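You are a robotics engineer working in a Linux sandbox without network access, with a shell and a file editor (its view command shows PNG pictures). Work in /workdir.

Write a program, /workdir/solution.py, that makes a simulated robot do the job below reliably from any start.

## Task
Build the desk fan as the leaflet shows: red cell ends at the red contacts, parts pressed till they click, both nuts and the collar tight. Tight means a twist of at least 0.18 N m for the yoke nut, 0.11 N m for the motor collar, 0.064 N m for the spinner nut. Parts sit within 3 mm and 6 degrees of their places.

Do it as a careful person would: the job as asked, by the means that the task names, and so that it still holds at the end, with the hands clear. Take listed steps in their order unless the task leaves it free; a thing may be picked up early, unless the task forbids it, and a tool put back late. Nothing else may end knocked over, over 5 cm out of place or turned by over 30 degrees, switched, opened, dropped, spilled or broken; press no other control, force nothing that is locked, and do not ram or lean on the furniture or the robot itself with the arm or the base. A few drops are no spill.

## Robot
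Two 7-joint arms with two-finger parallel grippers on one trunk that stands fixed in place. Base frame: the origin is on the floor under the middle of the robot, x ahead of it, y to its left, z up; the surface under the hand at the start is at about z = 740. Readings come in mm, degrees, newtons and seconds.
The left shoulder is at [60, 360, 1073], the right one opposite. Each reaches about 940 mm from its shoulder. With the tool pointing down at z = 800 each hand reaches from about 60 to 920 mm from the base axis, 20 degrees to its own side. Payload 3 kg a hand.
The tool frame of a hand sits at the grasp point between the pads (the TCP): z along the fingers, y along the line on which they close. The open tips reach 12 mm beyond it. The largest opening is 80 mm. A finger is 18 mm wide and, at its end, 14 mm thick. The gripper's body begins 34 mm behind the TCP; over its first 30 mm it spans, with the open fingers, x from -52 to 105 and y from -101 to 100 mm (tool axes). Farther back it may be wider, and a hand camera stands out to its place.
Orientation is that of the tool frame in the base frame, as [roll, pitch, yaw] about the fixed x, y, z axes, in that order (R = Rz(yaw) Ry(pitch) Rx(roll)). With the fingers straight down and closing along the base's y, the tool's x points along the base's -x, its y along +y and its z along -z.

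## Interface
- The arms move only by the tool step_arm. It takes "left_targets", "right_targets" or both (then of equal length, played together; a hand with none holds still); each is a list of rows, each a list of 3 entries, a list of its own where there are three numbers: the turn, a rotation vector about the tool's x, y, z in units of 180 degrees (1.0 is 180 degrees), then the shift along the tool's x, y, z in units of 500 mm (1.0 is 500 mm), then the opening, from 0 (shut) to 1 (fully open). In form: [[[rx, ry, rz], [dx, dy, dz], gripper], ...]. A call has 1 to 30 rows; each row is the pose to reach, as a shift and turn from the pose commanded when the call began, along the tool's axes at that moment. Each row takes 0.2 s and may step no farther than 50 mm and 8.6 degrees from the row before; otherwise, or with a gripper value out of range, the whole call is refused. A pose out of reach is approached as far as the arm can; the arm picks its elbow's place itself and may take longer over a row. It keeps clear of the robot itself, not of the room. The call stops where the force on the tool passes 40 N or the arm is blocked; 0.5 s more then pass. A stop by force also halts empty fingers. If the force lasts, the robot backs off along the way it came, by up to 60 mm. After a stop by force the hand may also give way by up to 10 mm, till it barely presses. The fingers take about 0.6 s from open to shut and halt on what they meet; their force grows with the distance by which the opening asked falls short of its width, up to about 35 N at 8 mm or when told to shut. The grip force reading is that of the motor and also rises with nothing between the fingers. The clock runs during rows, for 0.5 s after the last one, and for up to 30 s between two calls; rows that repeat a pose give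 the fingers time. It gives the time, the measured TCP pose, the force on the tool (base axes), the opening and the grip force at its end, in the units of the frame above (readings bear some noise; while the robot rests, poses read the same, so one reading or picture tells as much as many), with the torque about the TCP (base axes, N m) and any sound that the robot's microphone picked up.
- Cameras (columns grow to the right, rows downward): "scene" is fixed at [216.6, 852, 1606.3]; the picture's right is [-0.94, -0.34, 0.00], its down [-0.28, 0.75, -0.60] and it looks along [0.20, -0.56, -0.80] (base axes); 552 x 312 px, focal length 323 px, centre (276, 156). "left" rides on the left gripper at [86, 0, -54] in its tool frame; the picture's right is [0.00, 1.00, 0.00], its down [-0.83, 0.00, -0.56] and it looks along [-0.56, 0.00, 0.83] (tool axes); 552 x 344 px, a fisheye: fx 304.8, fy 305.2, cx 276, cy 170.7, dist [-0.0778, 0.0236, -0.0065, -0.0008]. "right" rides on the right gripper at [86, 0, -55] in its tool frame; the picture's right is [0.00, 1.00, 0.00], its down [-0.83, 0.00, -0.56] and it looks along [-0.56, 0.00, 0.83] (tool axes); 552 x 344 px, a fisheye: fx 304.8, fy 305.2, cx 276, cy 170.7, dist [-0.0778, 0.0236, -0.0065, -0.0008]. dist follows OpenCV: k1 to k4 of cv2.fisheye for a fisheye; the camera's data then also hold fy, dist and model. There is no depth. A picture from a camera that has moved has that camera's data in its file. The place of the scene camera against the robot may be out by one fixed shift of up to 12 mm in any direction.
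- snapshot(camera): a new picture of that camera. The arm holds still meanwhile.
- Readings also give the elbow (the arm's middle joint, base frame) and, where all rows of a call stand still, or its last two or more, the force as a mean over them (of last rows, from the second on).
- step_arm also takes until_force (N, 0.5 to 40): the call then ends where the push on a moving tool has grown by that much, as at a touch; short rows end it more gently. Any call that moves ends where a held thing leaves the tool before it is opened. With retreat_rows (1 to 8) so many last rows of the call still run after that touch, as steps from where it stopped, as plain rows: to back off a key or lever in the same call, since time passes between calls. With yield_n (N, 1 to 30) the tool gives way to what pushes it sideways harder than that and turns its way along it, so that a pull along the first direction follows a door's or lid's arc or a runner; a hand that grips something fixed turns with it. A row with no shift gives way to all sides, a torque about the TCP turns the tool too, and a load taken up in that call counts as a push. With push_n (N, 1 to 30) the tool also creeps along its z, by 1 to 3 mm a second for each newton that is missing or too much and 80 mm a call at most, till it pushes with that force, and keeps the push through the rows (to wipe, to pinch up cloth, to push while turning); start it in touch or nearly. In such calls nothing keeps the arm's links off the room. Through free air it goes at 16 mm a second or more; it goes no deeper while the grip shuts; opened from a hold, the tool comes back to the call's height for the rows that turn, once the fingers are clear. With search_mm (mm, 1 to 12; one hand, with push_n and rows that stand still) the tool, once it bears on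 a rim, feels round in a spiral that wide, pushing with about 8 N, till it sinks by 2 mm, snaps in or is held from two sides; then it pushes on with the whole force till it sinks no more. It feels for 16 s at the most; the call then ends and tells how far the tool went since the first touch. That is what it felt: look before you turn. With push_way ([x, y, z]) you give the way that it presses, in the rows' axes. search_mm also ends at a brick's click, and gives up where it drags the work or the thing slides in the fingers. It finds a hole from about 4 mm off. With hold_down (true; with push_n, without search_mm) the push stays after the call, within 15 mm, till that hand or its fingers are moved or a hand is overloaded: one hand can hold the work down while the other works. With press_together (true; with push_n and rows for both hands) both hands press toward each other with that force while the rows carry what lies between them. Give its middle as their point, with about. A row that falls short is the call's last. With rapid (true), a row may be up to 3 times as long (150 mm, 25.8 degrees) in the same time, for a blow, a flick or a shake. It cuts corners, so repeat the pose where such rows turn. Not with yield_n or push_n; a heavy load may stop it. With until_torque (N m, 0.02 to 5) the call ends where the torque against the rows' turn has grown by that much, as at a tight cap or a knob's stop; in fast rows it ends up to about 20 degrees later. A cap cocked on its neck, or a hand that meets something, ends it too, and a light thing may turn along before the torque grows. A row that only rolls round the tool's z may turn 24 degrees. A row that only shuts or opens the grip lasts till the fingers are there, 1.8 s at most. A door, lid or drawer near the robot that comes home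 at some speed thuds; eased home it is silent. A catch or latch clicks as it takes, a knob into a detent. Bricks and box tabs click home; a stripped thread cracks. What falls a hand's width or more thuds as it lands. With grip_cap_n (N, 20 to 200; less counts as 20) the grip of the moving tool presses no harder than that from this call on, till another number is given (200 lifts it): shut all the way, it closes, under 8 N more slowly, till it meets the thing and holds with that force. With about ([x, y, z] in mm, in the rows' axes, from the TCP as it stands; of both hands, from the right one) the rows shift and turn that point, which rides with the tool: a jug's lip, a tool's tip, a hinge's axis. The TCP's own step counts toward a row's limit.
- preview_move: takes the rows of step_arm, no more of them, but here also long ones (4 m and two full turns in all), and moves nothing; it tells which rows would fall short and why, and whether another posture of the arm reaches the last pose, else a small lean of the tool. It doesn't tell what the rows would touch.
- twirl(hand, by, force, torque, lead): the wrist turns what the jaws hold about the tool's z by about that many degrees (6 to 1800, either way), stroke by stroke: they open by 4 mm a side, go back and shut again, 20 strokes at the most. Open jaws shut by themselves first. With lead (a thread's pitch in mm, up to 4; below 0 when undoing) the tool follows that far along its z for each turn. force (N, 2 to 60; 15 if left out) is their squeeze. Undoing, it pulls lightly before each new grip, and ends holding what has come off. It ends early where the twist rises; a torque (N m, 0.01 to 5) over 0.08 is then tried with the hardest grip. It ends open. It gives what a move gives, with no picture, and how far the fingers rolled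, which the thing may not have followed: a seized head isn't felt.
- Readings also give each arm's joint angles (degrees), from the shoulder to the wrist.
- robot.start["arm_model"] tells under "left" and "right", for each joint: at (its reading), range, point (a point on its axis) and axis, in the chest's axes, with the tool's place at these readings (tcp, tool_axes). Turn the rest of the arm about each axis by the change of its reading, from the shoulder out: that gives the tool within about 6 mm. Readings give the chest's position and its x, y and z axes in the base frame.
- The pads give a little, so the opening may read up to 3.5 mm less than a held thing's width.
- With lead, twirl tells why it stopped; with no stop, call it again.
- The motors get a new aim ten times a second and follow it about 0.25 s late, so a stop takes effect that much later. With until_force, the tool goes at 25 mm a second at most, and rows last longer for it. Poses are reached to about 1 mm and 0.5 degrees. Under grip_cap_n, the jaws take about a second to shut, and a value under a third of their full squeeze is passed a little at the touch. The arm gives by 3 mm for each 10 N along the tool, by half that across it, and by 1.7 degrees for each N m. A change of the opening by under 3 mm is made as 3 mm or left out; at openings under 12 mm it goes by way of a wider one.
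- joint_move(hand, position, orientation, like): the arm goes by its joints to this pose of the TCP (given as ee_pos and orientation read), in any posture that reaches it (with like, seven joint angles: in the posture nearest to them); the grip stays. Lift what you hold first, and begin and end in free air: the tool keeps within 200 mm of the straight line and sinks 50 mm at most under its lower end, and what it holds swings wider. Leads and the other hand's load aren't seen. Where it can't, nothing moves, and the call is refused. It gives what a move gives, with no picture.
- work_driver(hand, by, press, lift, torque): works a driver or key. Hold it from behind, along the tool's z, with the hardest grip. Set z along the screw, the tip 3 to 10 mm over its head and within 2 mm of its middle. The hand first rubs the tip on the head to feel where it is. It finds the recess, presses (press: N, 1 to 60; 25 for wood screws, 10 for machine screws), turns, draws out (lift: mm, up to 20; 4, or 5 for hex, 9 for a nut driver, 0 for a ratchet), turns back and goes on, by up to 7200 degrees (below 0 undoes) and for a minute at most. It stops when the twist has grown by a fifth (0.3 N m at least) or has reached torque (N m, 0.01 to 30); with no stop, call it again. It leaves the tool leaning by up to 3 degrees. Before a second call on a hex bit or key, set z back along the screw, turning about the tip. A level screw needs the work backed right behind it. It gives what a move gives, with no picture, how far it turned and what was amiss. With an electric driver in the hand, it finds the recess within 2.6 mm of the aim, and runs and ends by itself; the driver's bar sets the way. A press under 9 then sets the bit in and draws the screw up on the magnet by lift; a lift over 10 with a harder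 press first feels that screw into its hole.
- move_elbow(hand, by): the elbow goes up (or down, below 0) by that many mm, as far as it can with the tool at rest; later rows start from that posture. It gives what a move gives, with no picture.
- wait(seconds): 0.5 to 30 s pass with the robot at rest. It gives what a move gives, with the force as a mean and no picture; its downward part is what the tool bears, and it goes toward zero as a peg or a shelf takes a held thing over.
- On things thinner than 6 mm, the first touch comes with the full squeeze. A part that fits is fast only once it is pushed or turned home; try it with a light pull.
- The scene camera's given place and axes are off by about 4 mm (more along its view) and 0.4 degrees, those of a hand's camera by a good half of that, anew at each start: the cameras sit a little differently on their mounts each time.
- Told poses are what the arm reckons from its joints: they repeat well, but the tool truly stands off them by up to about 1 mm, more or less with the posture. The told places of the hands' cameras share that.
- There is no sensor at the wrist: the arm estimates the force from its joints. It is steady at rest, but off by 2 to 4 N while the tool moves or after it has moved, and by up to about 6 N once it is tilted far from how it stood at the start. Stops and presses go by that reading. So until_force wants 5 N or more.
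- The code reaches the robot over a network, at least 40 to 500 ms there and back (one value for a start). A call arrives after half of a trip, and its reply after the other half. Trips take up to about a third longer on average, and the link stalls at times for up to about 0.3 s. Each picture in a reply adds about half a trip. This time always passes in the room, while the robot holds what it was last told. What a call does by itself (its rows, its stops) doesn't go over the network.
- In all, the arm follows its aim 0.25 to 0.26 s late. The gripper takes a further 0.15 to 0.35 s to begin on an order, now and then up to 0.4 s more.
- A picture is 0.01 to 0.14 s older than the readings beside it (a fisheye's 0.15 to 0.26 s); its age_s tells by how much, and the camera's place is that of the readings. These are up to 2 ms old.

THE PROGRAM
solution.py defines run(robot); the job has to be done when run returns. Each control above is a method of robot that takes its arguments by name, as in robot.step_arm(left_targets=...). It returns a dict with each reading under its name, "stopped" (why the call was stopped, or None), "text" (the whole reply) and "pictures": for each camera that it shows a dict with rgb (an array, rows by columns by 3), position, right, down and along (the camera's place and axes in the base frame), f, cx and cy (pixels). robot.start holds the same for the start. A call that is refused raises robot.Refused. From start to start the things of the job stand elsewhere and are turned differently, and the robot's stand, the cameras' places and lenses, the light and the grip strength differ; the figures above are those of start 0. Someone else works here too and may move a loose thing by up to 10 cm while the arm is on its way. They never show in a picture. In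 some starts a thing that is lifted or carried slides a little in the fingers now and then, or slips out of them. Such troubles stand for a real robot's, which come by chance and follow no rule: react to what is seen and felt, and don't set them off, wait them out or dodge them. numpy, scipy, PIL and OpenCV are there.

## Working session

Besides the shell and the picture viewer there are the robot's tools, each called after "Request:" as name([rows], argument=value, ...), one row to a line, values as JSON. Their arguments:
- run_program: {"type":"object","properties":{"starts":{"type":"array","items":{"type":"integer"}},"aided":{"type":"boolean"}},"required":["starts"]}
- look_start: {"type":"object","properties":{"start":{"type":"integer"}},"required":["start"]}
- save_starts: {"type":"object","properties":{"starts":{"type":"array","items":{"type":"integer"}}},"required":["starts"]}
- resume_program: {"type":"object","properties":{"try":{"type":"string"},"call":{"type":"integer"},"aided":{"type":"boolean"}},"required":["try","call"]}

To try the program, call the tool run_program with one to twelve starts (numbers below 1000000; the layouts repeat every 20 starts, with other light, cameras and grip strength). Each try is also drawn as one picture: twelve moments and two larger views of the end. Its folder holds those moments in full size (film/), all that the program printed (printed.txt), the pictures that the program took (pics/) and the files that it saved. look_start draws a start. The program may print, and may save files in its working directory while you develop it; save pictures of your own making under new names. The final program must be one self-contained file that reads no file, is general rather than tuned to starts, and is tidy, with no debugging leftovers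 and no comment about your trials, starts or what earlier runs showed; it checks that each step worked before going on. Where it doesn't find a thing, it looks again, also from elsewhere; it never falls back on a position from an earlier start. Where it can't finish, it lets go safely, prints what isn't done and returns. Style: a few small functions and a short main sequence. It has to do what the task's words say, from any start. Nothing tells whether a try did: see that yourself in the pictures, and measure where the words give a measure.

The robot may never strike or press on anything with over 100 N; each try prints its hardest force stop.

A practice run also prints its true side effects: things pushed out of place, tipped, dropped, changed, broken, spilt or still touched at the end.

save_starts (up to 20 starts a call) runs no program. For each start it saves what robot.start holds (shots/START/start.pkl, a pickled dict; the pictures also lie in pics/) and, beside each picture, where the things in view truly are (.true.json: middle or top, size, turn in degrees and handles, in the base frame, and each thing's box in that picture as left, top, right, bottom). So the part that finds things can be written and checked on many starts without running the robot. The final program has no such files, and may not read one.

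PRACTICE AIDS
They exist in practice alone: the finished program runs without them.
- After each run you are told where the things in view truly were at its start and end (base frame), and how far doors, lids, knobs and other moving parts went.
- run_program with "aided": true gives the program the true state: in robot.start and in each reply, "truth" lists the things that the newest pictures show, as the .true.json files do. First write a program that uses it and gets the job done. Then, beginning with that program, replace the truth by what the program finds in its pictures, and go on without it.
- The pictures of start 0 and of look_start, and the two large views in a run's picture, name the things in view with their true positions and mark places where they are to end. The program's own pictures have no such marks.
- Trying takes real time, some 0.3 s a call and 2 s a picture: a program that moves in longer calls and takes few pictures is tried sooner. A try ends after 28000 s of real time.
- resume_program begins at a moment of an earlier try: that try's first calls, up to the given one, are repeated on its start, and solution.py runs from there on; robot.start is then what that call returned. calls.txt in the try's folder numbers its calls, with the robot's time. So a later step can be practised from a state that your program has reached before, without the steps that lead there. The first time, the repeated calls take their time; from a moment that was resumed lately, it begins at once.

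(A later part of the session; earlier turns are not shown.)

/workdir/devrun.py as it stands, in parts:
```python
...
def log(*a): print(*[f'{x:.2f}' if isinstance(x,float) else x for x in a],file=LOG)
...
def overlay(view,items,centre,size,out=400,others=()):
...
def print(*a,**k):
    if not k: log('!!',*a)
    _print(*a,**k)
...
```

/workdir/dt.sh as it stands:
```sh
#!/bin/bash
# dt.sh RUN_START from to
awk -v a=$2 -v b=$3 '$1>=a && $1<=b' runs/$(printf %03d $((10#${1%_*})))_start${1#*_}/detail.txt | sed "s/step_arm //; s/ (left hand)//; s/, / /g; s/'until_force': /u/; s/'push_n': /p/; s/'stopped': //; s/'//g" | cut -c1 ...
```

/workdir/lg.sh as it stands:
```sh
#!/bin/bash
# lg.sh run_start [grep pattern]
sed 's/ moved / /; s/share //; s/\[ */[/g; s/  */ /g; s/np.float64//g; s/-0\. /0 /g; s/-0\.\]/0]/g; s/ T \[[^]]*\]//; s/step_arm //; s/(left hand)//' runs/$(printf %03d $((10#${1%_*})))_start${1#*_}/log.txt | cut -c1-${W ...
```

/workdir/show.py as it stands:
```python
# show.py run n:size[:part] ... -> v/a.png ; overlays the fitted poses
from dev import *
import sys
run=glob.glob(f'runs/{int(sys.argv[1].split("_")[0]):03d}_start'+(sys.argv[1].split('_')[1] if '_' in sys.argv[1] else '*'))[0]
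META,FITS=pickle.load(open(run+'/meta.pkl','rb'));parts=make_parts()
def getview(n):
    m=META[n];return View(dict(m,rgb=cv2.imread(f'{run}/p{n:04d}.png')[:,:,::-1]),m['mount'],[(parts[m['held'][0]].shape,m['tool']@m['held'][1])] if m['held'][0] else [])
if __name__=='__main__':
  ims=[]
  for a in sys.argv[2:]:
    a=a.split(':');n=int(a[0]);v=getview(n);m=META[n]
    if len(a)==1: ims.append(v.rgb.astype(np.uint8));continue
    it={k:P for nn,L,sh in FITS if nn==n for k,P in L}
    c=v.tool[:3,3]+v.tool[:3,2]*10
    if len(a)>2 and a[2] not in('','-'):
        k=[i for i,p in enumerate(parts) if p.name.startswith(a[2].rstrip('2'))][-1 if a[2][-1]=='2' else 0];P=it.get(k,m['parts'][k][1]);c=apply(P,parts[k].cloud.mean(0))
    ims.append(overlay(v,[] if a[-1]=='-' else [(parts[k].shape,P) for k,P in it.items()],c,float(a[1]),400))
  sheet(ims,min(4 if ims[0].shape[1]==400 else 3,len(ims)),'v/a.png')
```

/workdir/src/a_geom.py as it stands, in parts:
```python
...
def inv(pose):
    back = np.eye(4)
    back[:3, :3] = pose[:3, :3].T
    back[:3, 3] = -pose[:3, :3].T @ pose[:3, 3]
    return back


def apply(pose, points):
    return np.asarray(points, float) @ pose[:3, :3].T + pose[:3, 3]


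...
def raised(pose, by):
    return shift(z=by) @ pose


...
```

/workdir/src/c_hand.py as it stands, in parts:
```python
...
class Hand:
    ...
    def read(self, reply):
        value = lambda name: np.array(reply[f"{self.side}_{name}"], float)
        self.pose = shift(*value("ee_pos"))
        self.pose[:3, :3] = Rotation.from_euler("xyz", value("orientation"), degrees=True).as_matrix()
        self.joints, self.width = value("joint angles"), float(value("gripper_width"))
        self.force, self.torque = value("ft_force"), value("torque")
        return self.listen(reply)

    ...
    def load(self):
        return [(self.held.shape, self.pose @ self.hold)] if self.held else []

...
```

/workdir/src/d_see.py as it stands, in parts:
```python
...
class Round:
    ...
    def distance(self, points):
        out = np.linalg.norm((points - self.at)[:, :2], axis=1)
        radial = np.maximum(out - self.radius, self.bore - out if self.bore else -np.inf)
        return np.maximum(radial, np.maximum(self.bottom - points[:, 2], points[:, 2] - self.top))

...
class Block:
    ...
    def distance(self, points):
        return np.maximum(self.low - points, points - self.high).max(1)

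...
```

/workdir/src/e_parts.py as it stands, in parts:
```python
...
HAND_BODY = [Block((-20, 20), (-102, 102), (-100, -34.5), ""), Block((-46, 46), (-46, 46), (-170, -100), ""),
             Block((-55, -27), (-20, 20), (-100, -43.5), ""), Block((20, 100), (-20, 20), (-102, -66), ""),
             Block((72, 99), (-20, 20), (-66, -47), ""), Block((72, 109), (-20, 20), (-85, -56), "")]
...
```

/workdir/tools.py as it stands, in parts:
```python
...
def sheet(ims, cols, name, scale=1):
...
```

View /workdir/v/a.png

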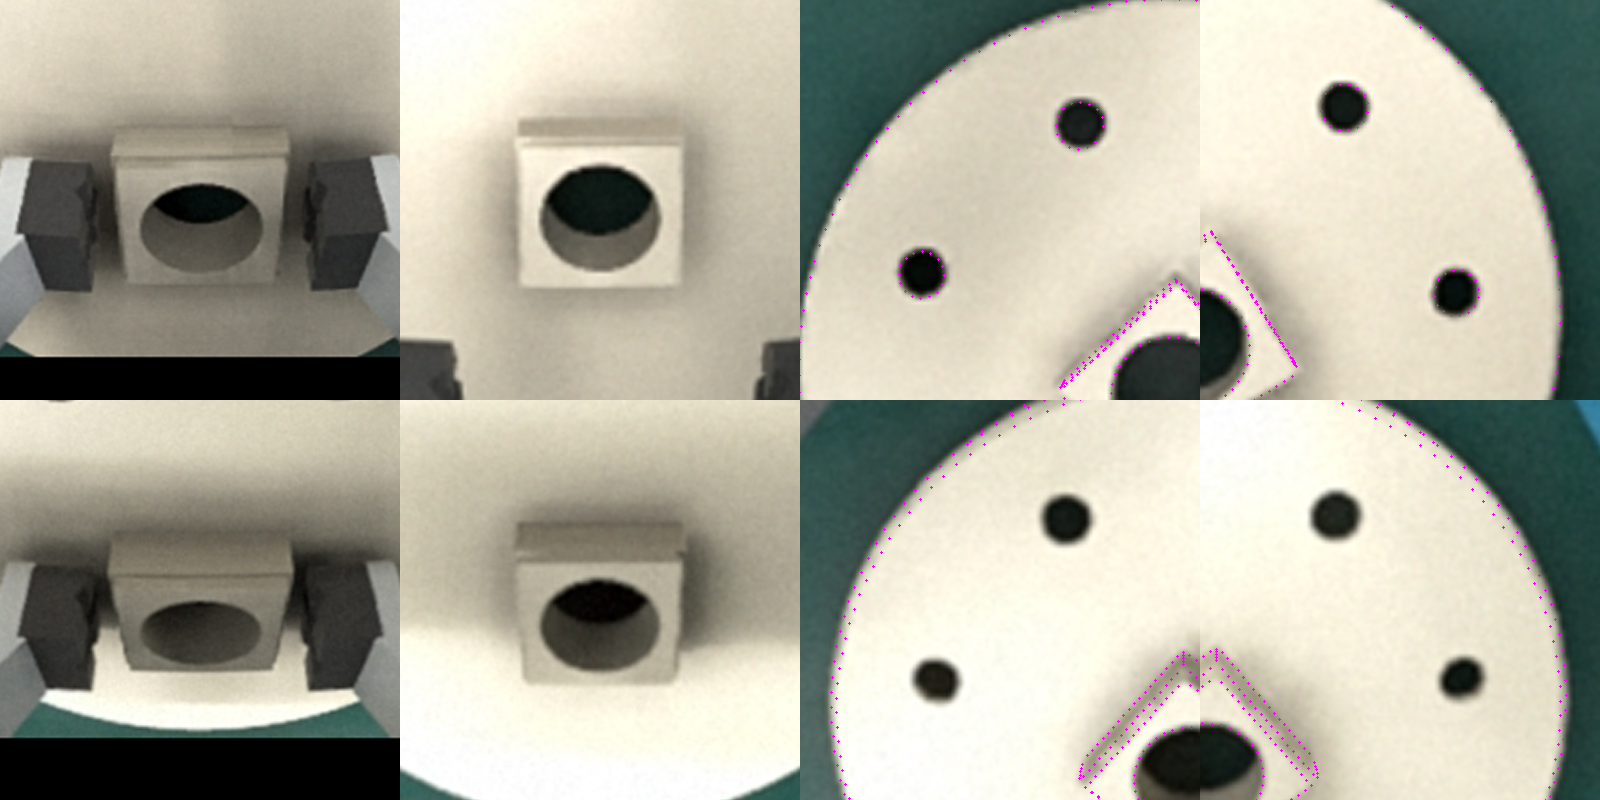

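```bash
cd /workdir; for s in 73 75 76 77 78 79 80 81 82 83 86 91; do echo -n "$s: "; ./lg.sh 39_$s 'gap yoke [0-9-]|regard [0-9]+ yoke [0-9]' | awk '/regard/{n=$3} /gap/{printf "%.0f(%s) ", $3, n}' | cut -c1-110; echo; done; python3 show.py 39_73 $(./lg.sh 39_73 'fit regard .* yoke [0-9]' | awk '{print $3}' | head -3)
```

```text
73: 12(411) 10(420) 10(431) 1(442) 

75: 11(404) 9(414) 10(424) 3(435) 10(448) 14(462) 13(472) 3(480) 11(492) 11(500) 8(512) 9(526) 2(586) 2(597) 10(61

76: 1(359) 

77: 9(449) 1(458) 

78: 3(461) 10(470) 12(482) 3(493) 12(506) 10(517) 14(529) 3(539) 10(551) 10(563) 14(574) 3(645) 2(654) 10(663) 3(6

79: 10(368) 1(378) 

80: 1(408) 

81: 10(419) 1(428) 

82: 1(510) 

83: 1(470) 

86: 1(751) 

91: 1(399) 
```

```bash
cd /workdir; cat > yk.py <<'E'
from show import *
def crop(run_,n,size,ov=True):
    global run,META,FITS
import show
ims=[]
for s,ns in ((73,None),(75,None),(79,None),(80,None)):
    r=f'runs/039_start{s}';show.run=r;show.META,show.FITS=pickle.load(open(r+'/meta.pkl','rb'))
    import re
    ns=[int(l.split()[2]) for l in open(r+'/log.txt') if re.search(r'fit regard \d+ yoke  ',l)][:3]
    for n in ns[1:]:
        v=show.getview(n);it={k:P for nn,L,sh in show.FITS if nn==n for k,P in L};it.setdefault(5,show.META[n]['parts'][5][1])
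        ims.append(overlay(v,[(parts[k].shape,it[k]) for k in (8,5)],apply(it[8],(0,0,5)),70,400))
sheet(ims,4,'v/a.png')
E
python3 yk.py 39_73
```

```text
(no output)
```

View /workdir/v/a.png

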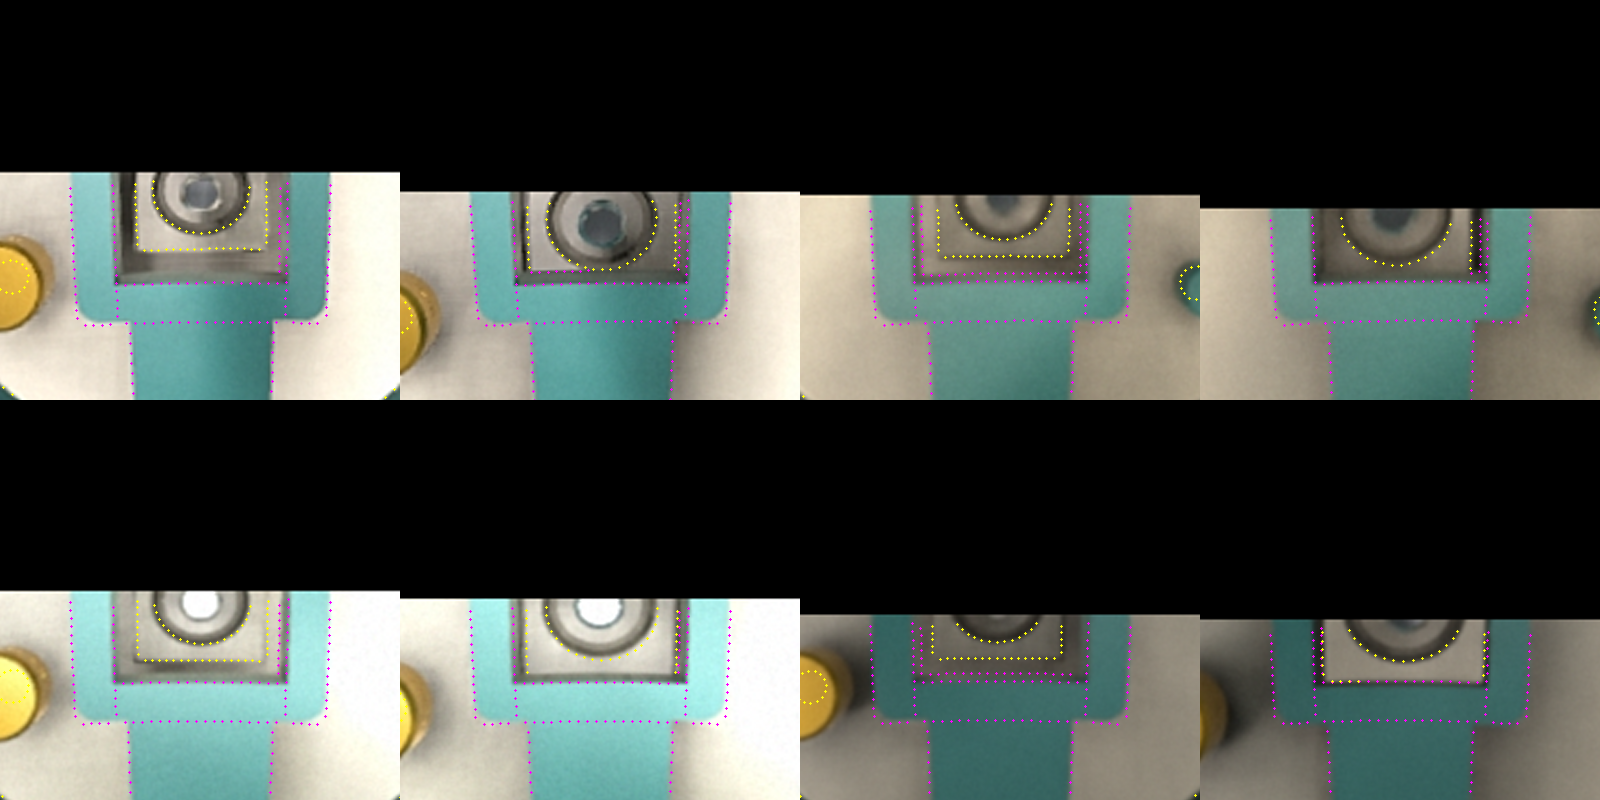

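```bash
cd /workdir; for r in 038 039; do grep -H -E "left the tool|slipped" runs/${r}_*/log.txt | grep -v Setback | sed 's/runs.//; s/.log.txt//; s/the held thing//' | cut -c1-110; done; ./dt.sh 39_86 1370 1392 | cut -c1-130 | tail -12; echo; ./dt.sh 39_80 1236 1246 | cut -c1-150; python3 - <<'E'
import re,glob
for f in sorted(glob.glob('/workdir/runs/039_*/log.txt')):
    L=open(f).read().splitlines();o=[];fresh=0
    for l in L:
        if l.startswith(' pick'): fresh=1
        if l.startswith('  gap'): fresh=0
        m=re.match(r'\s+fit regard \d+ (.*?)  share \S+ moved \[(.*?)\] \[(.*?)\]',l)
        if m and fresh:
            a,b=np.array(m[2].split(),float) if 0 else [float(x) for x in m[2].split()],[float(x) for x in m[3].split()]
            if abs(a[2])>1.2 or abs(b[1])>2.5: o.append(f'{m[1]} {a[2]:.1f}/{b[1]:.0f}')
    print(f[-10:-8],o)
E
```

```text
038_start66:   # 469 step_arm {'stopped': 'row 5 (left hand):  left the tool'}
038_start69:   # 268 step_arm {'stopped': 'row 3 (left hand):  left the tool'}
038_start69:   # 314 step_arm {'stopped': 'row 1 (left hand):  left the tool'}
038_start71:   # 340 step_arm {'stopped': 'row 12 (left hand):  left the tool'}
038_start72:   # 175 step_arm {'stopped': 'row 4 (left hand):  left the tool'}
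039_start77:   # 1405 step_arm {'stopped': 'row 8 (left hand):  left the tool', 'heard': 'thud'}
039_start77:   # 1707 step_arm {'stopped': 'row 29 (left hand):  left the tool', 'heard': 'thud'}
039_start81:   # 935 step_arm {'stopped': 'row 5 (left hand):  left the tool'}
039_start82:   # 1000 step_arm {'stopped': 'row 5 (left hand):  left the tool'}
039_start91:   # 1009 step_arm {'stopped': 'row 1 (left hand):  left the tool'}
039_start91:   # 1060 step_arm {'stopped': 'row 12 (left hand):  left the tool'}
1373 2556.2 l 6  [635.3 294.6 1049.6] [179.8 -18.2 179.9] F [-0.7 1.5 -0.7] T [-0.22 -0.01 0.01] w 79.4 0.1 
1375 2558.7 l 9  [635.5 565.0 1049.2] [-179.9 -18.2 179.8] F [1.4 0.3 0.0] T [-0.06 0.05 -0.2] w 79.4 0.1 
1377 2560.7 l 6  [485.1 565.1 1049.6] [-179.8 -25.0 179.7] F [1.2 0.5 -2.2] T [0.08 0.26 0.02] w 79.4 0.0 
1379 2562.6 l 6  [335.2 565.3 1049.7] [-180.0 -30.1 -179.8] F [0.6 -1.0 -2.2] T [0.16 0.27 -0.06] w 79.4 0.1 
1381 2596.5 l 16  [508.1 202.0 935.2] [-180.0 -10.1 119.5] F [-0.8 -0.5 -0.2] T [-0.16 -0.08 0.0] w 79.4 0.0 
1383 2600.2 l 15  [505.3 183.8 934.8] [179.9 -10.3 -140.4] F [-0.8 2.8 -1.1] T [-0.35 0.05 0.0] w 79.4 0.0 
1385 2609.8 l 1  [505.3 183.8 934.8] [179.9 -10.3 -140.4] F [-0.8 2.8 -1.0] T [-0.35 0.05 0.0] w 79.4 0.1 
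1386 2610.6 l 1  [505.3 183.8 934.8] [179.9 -10.3 -140.4] F [-0.7 2.7 -1.0] T [-0.34 0.05 0.0] w 79.4 0.0 
1387 2611.4 l 1  [505.0 183.8 974.9] [179.9 -10.2 -140.4] F [1.8 2.1 -0.5] T [-0.27 0.2 0.04] w 79.4 0.0 
1388 2615.8 l 19  [289.9 688.4 1099.5] [-179.8 -0.3 -125.2] F [0.2 1.7 0.8] T [-0.34 -0.08 -0.05] w 79.4 0.0 
1389 2619.2 r 14  [390.6 -300.9 1049.9] [179.9 -30.0 -179.9] F [-0.6 0.7 2.9] T [-0.27 -0.13 -0.27] w 80.0 0.0 
1391 2621.2 r 6  [541.0 -300.4 1050.0] [-179.8 -25.0 -179.9] F [1.3 -0.2 1.3] T [-0.15 0.18 -0.48] w 80.0 0.1 

1236 2669.2 l 10  [506.0 190.8 808.3] [179.9 9.9 -139.9] F [0.5 1.9 1.5] T [-0.14 0.04 -0.09] w 80.2 0.1 
1238 2675.4 l 19  [510.7 194.1 809.4] [179.8 -0.1 135.1] F [-1.6 0.4 1.7] T [0.07 -0.26 -0.09] w 35.3 0.0 
1240 2678.4 l 2 {u9} [509.5 195.0 780.8] [179.3 0.6 135.4] F [-3.2 2.3 2.0] T [-0.04 -0.58 0.09] w 35.3 0.0 {row 2: touch}
1241 2680.0 l 1 {u9} [510.7 194.9 775.5] [179.1 1.3 135.9] F [-0.3 1.8 0.8] T [-0.01 -0.22 -0.19] w 35.3 0.1 {row 1: touch}
1242 2681.5 l 1 {u9} [509.8 194.9 772.0] [179.1 1.2 135.8] F [-2.1 2.4 1.3] T [-0.01 -0.27 -0.1] w 35.3 0.1 {row 1: touch}
1243 2682.9 l 1 {u9} [509.7 195.0 768.8] [179.0 1.1 135.9] F [-3.2 3.0 2.4] T [-0.1 -0.59 0.08] w 35.3 0.0 {row 1: touch}
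1244 2684.0 l 1  [509.2 194.9 769.2] [179.2 0.7 135.7] F [-4.4 3.1 1.9] T [-0.06 -0.73 0.1] w 35.3 0.1 
1245 2685.8 l 1  [509.4 194.9 769.2] [179.1 0.9 135.7] F [-0.7 1.0 0.3] T [0.04 -0.22 -0.1] w 42.6 0.1 
1246 2686.9 l 1  [511.2 194.9 808.1] [180.0 0.3 135.3] F [-0.8 1.3 0.6] T [-0.02 -0.13 0.0] w 42.6 0.2 
73 ['yoke -0.2/3']
75 []
76 ['button -4.0/-0', 'button 4.2/0', 'motor -1.4/0', 'spinner nut -3.8/0']
77 ['cell 1.5/0', 'motor -1.5/-0']
78 ['drum 1.4/1', 'motor -1.5/-0', 'motor -1.6/-0', 'spinner nut -3.6/0']
79 []
80 ['cap 1.5/-0']
81 []
82 []
83 ['cell 1.8/-0', 'cell -1.8/-0', 'weight -1.3/-0', 'knob -1.4/0', 'motor -1.4/-0', 'motor -1.3/-0', 'spinner nut -4.4/-0']
86 ['yoke nut -2.1/-0']
91 ['cover 3.0/-1', 'drum 1.6/1', 'drum 1.4/0', 'drum -1.5/-3', 'motor -1.5/-0', 'motor -1.3/-0']
```

```bash
cd /workdir; cat > cl.py <<'E'
from show import *
n=int(sys.argv[2]);m=META[n];T=m['tool']
for dz in map(float,sys.argv[3:]):
  for p,q in zip(parts,m['parts']):
    if q[1] is None: continue
    L=apply(inv(raised(T,dz)),apply(q[1],p.cloud))
    for j,b in enumerate(HAND_BODY):
        d=b.distance(L)
        if d.min()<14: print(dz,p.name,'box',j,round(d.min(),1),L[d.argmin()].round(0))
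E
python3 cl.py 39_80 1239 -28 -40; python3 show.py 39_80 1239; ls runs/039_start80 | grep -v '^p[0-9]' | grep -v state | head; ls runs/039_start80/film 2>/dev/null | head -3
```

```text
-28.0 yoke box 0 9.5 [-29.  76. -84.]
-28.0 drum box 0 6.3 [-26. 108. -93.]
-28.0 cap box 0 4.9 [-25.  75. -87.]
-28.0 cap box 1 11.9 [-50.  58. -90.]
-28.0 rotor box 0 13.6 [-34. 116. -63.]
-28.0 guard box 0 6.7 [-27. 107. -96.]
-40.0 yoke box 0 9.5 [-29.  76. -96.]
-40.0 drum box 0 6.3 [ -26.  108. -105.]
-40.0 cap box 0 4.9 [-25.  75. -99.]
-40.0 cap box 1 11.2 [-50.  57. -92.]
-40.0 rotor box 0 13.7 [-34. 116. -75.]
-40.0 guard box 0 6.7 [ -27.  107. -105.]
calls.txt
detail.txt
film
film.png
log.txt
meta.pkl
pics
printed.txt
solution.py
00_0s.png
01_76s.png
02_142s.png
```

```bash
cd /workdir; for s in 73 75 76 77 78 81 82 83 91; do ./lg.sh 39_$s | grep -B1 'Setback: the foot is not' | grep fit | head -4 | sed -E "s/^ fit/$s/; s/\[[^]]*\] \[[^]]*\]//" | cut -c1-90; done
```

```text
73 follow_foot 736 foot 9 0.21  err [-0.8 0 0.4] y3.2
73 follow_foot 790 foot 9 0.11  err [-1.6 -0.8 0.4] y34.1
73 follow_foot 849 foot 9 0.12  err [-2.2 -0.7 0.4] y35.0
73 inspect 976 foot 9 0.11  5s err [7.8 -14.3 0.4] y1.8
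75 follow_foot 970 foot 9 0.09  err [-4.9 -14.5 0.4] y23.8
75 follow_foot 1024 foot 9 0.11  err [0.4 -0.7 0.4] y36.7
75 follow_foot 1078 foot 9 0.10  err [0 -1.5 0.4] y32.0
75 follow_foot 1134 foot 9 0.10  err [-0.3 -1.3 0.4] y32.0
76 line_up 679 foot 9 0.25  z+0.1 err [0.4 -0.7 0.3] y-1.0
77 calibrate 42 foot 0.19  err [-42.8 -22.6 0.4] y38.1
78 line_up 576 foot 7 0.18  z+1.0 err [0.3 -0.8 -0.6] y-0.4
78 line_up 1125 foot 9 0.20  z+0.1 err [0.1 -0.2 0.3] y-1.3
78 line_up 1179 foot 9 0.19  z+0.0 err [-0.2 -0.2 0.4] y-1.3
81 follow_foot 729 foot 9 0.17  err [0.1 -0.6 0.4] y10.8
81 follow_foot 783 foot 9 0.11  err [-0.2 -0.1 0.4] y24.9
81 follow_foot 839 foot 9 0.11  err [-1.1 -0.1 0.4] y29.8
81 inspect 966 foot 9 0.08  5s err [4. -13.6 0.4] y13.7
82 line_up 270 foot 4 0.23  z-0.0 err [-0.5 0.4 0.4] y-0.7
82 line_up 324 foot 4 0.21  z-0.0 err [-0.5 0.2 0.4] y-0.5
82 follow_foot 830 foot 9 0.20  err [-0.2 1.1 0.4] y7.3
82 follow_foot 884 foot 9 0.11  err [-1. -1. 0.4] y32.3
83 line_up 801 foot 9 0.20  z+0.0 err [-0.3 0.7 0.4] y-1.9
83 line_up 855 foot 9 0.20  z+0.0 err [-0.2 0.7 0.4] y-1.9
91 line_up 729 foot 9 0.20  z+0.1 err [0.6 0. 0.3] y0.6
91 line_up 785 foot 9 0.20  z+0.1 err [0.4 0 0.3] y0.5
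```

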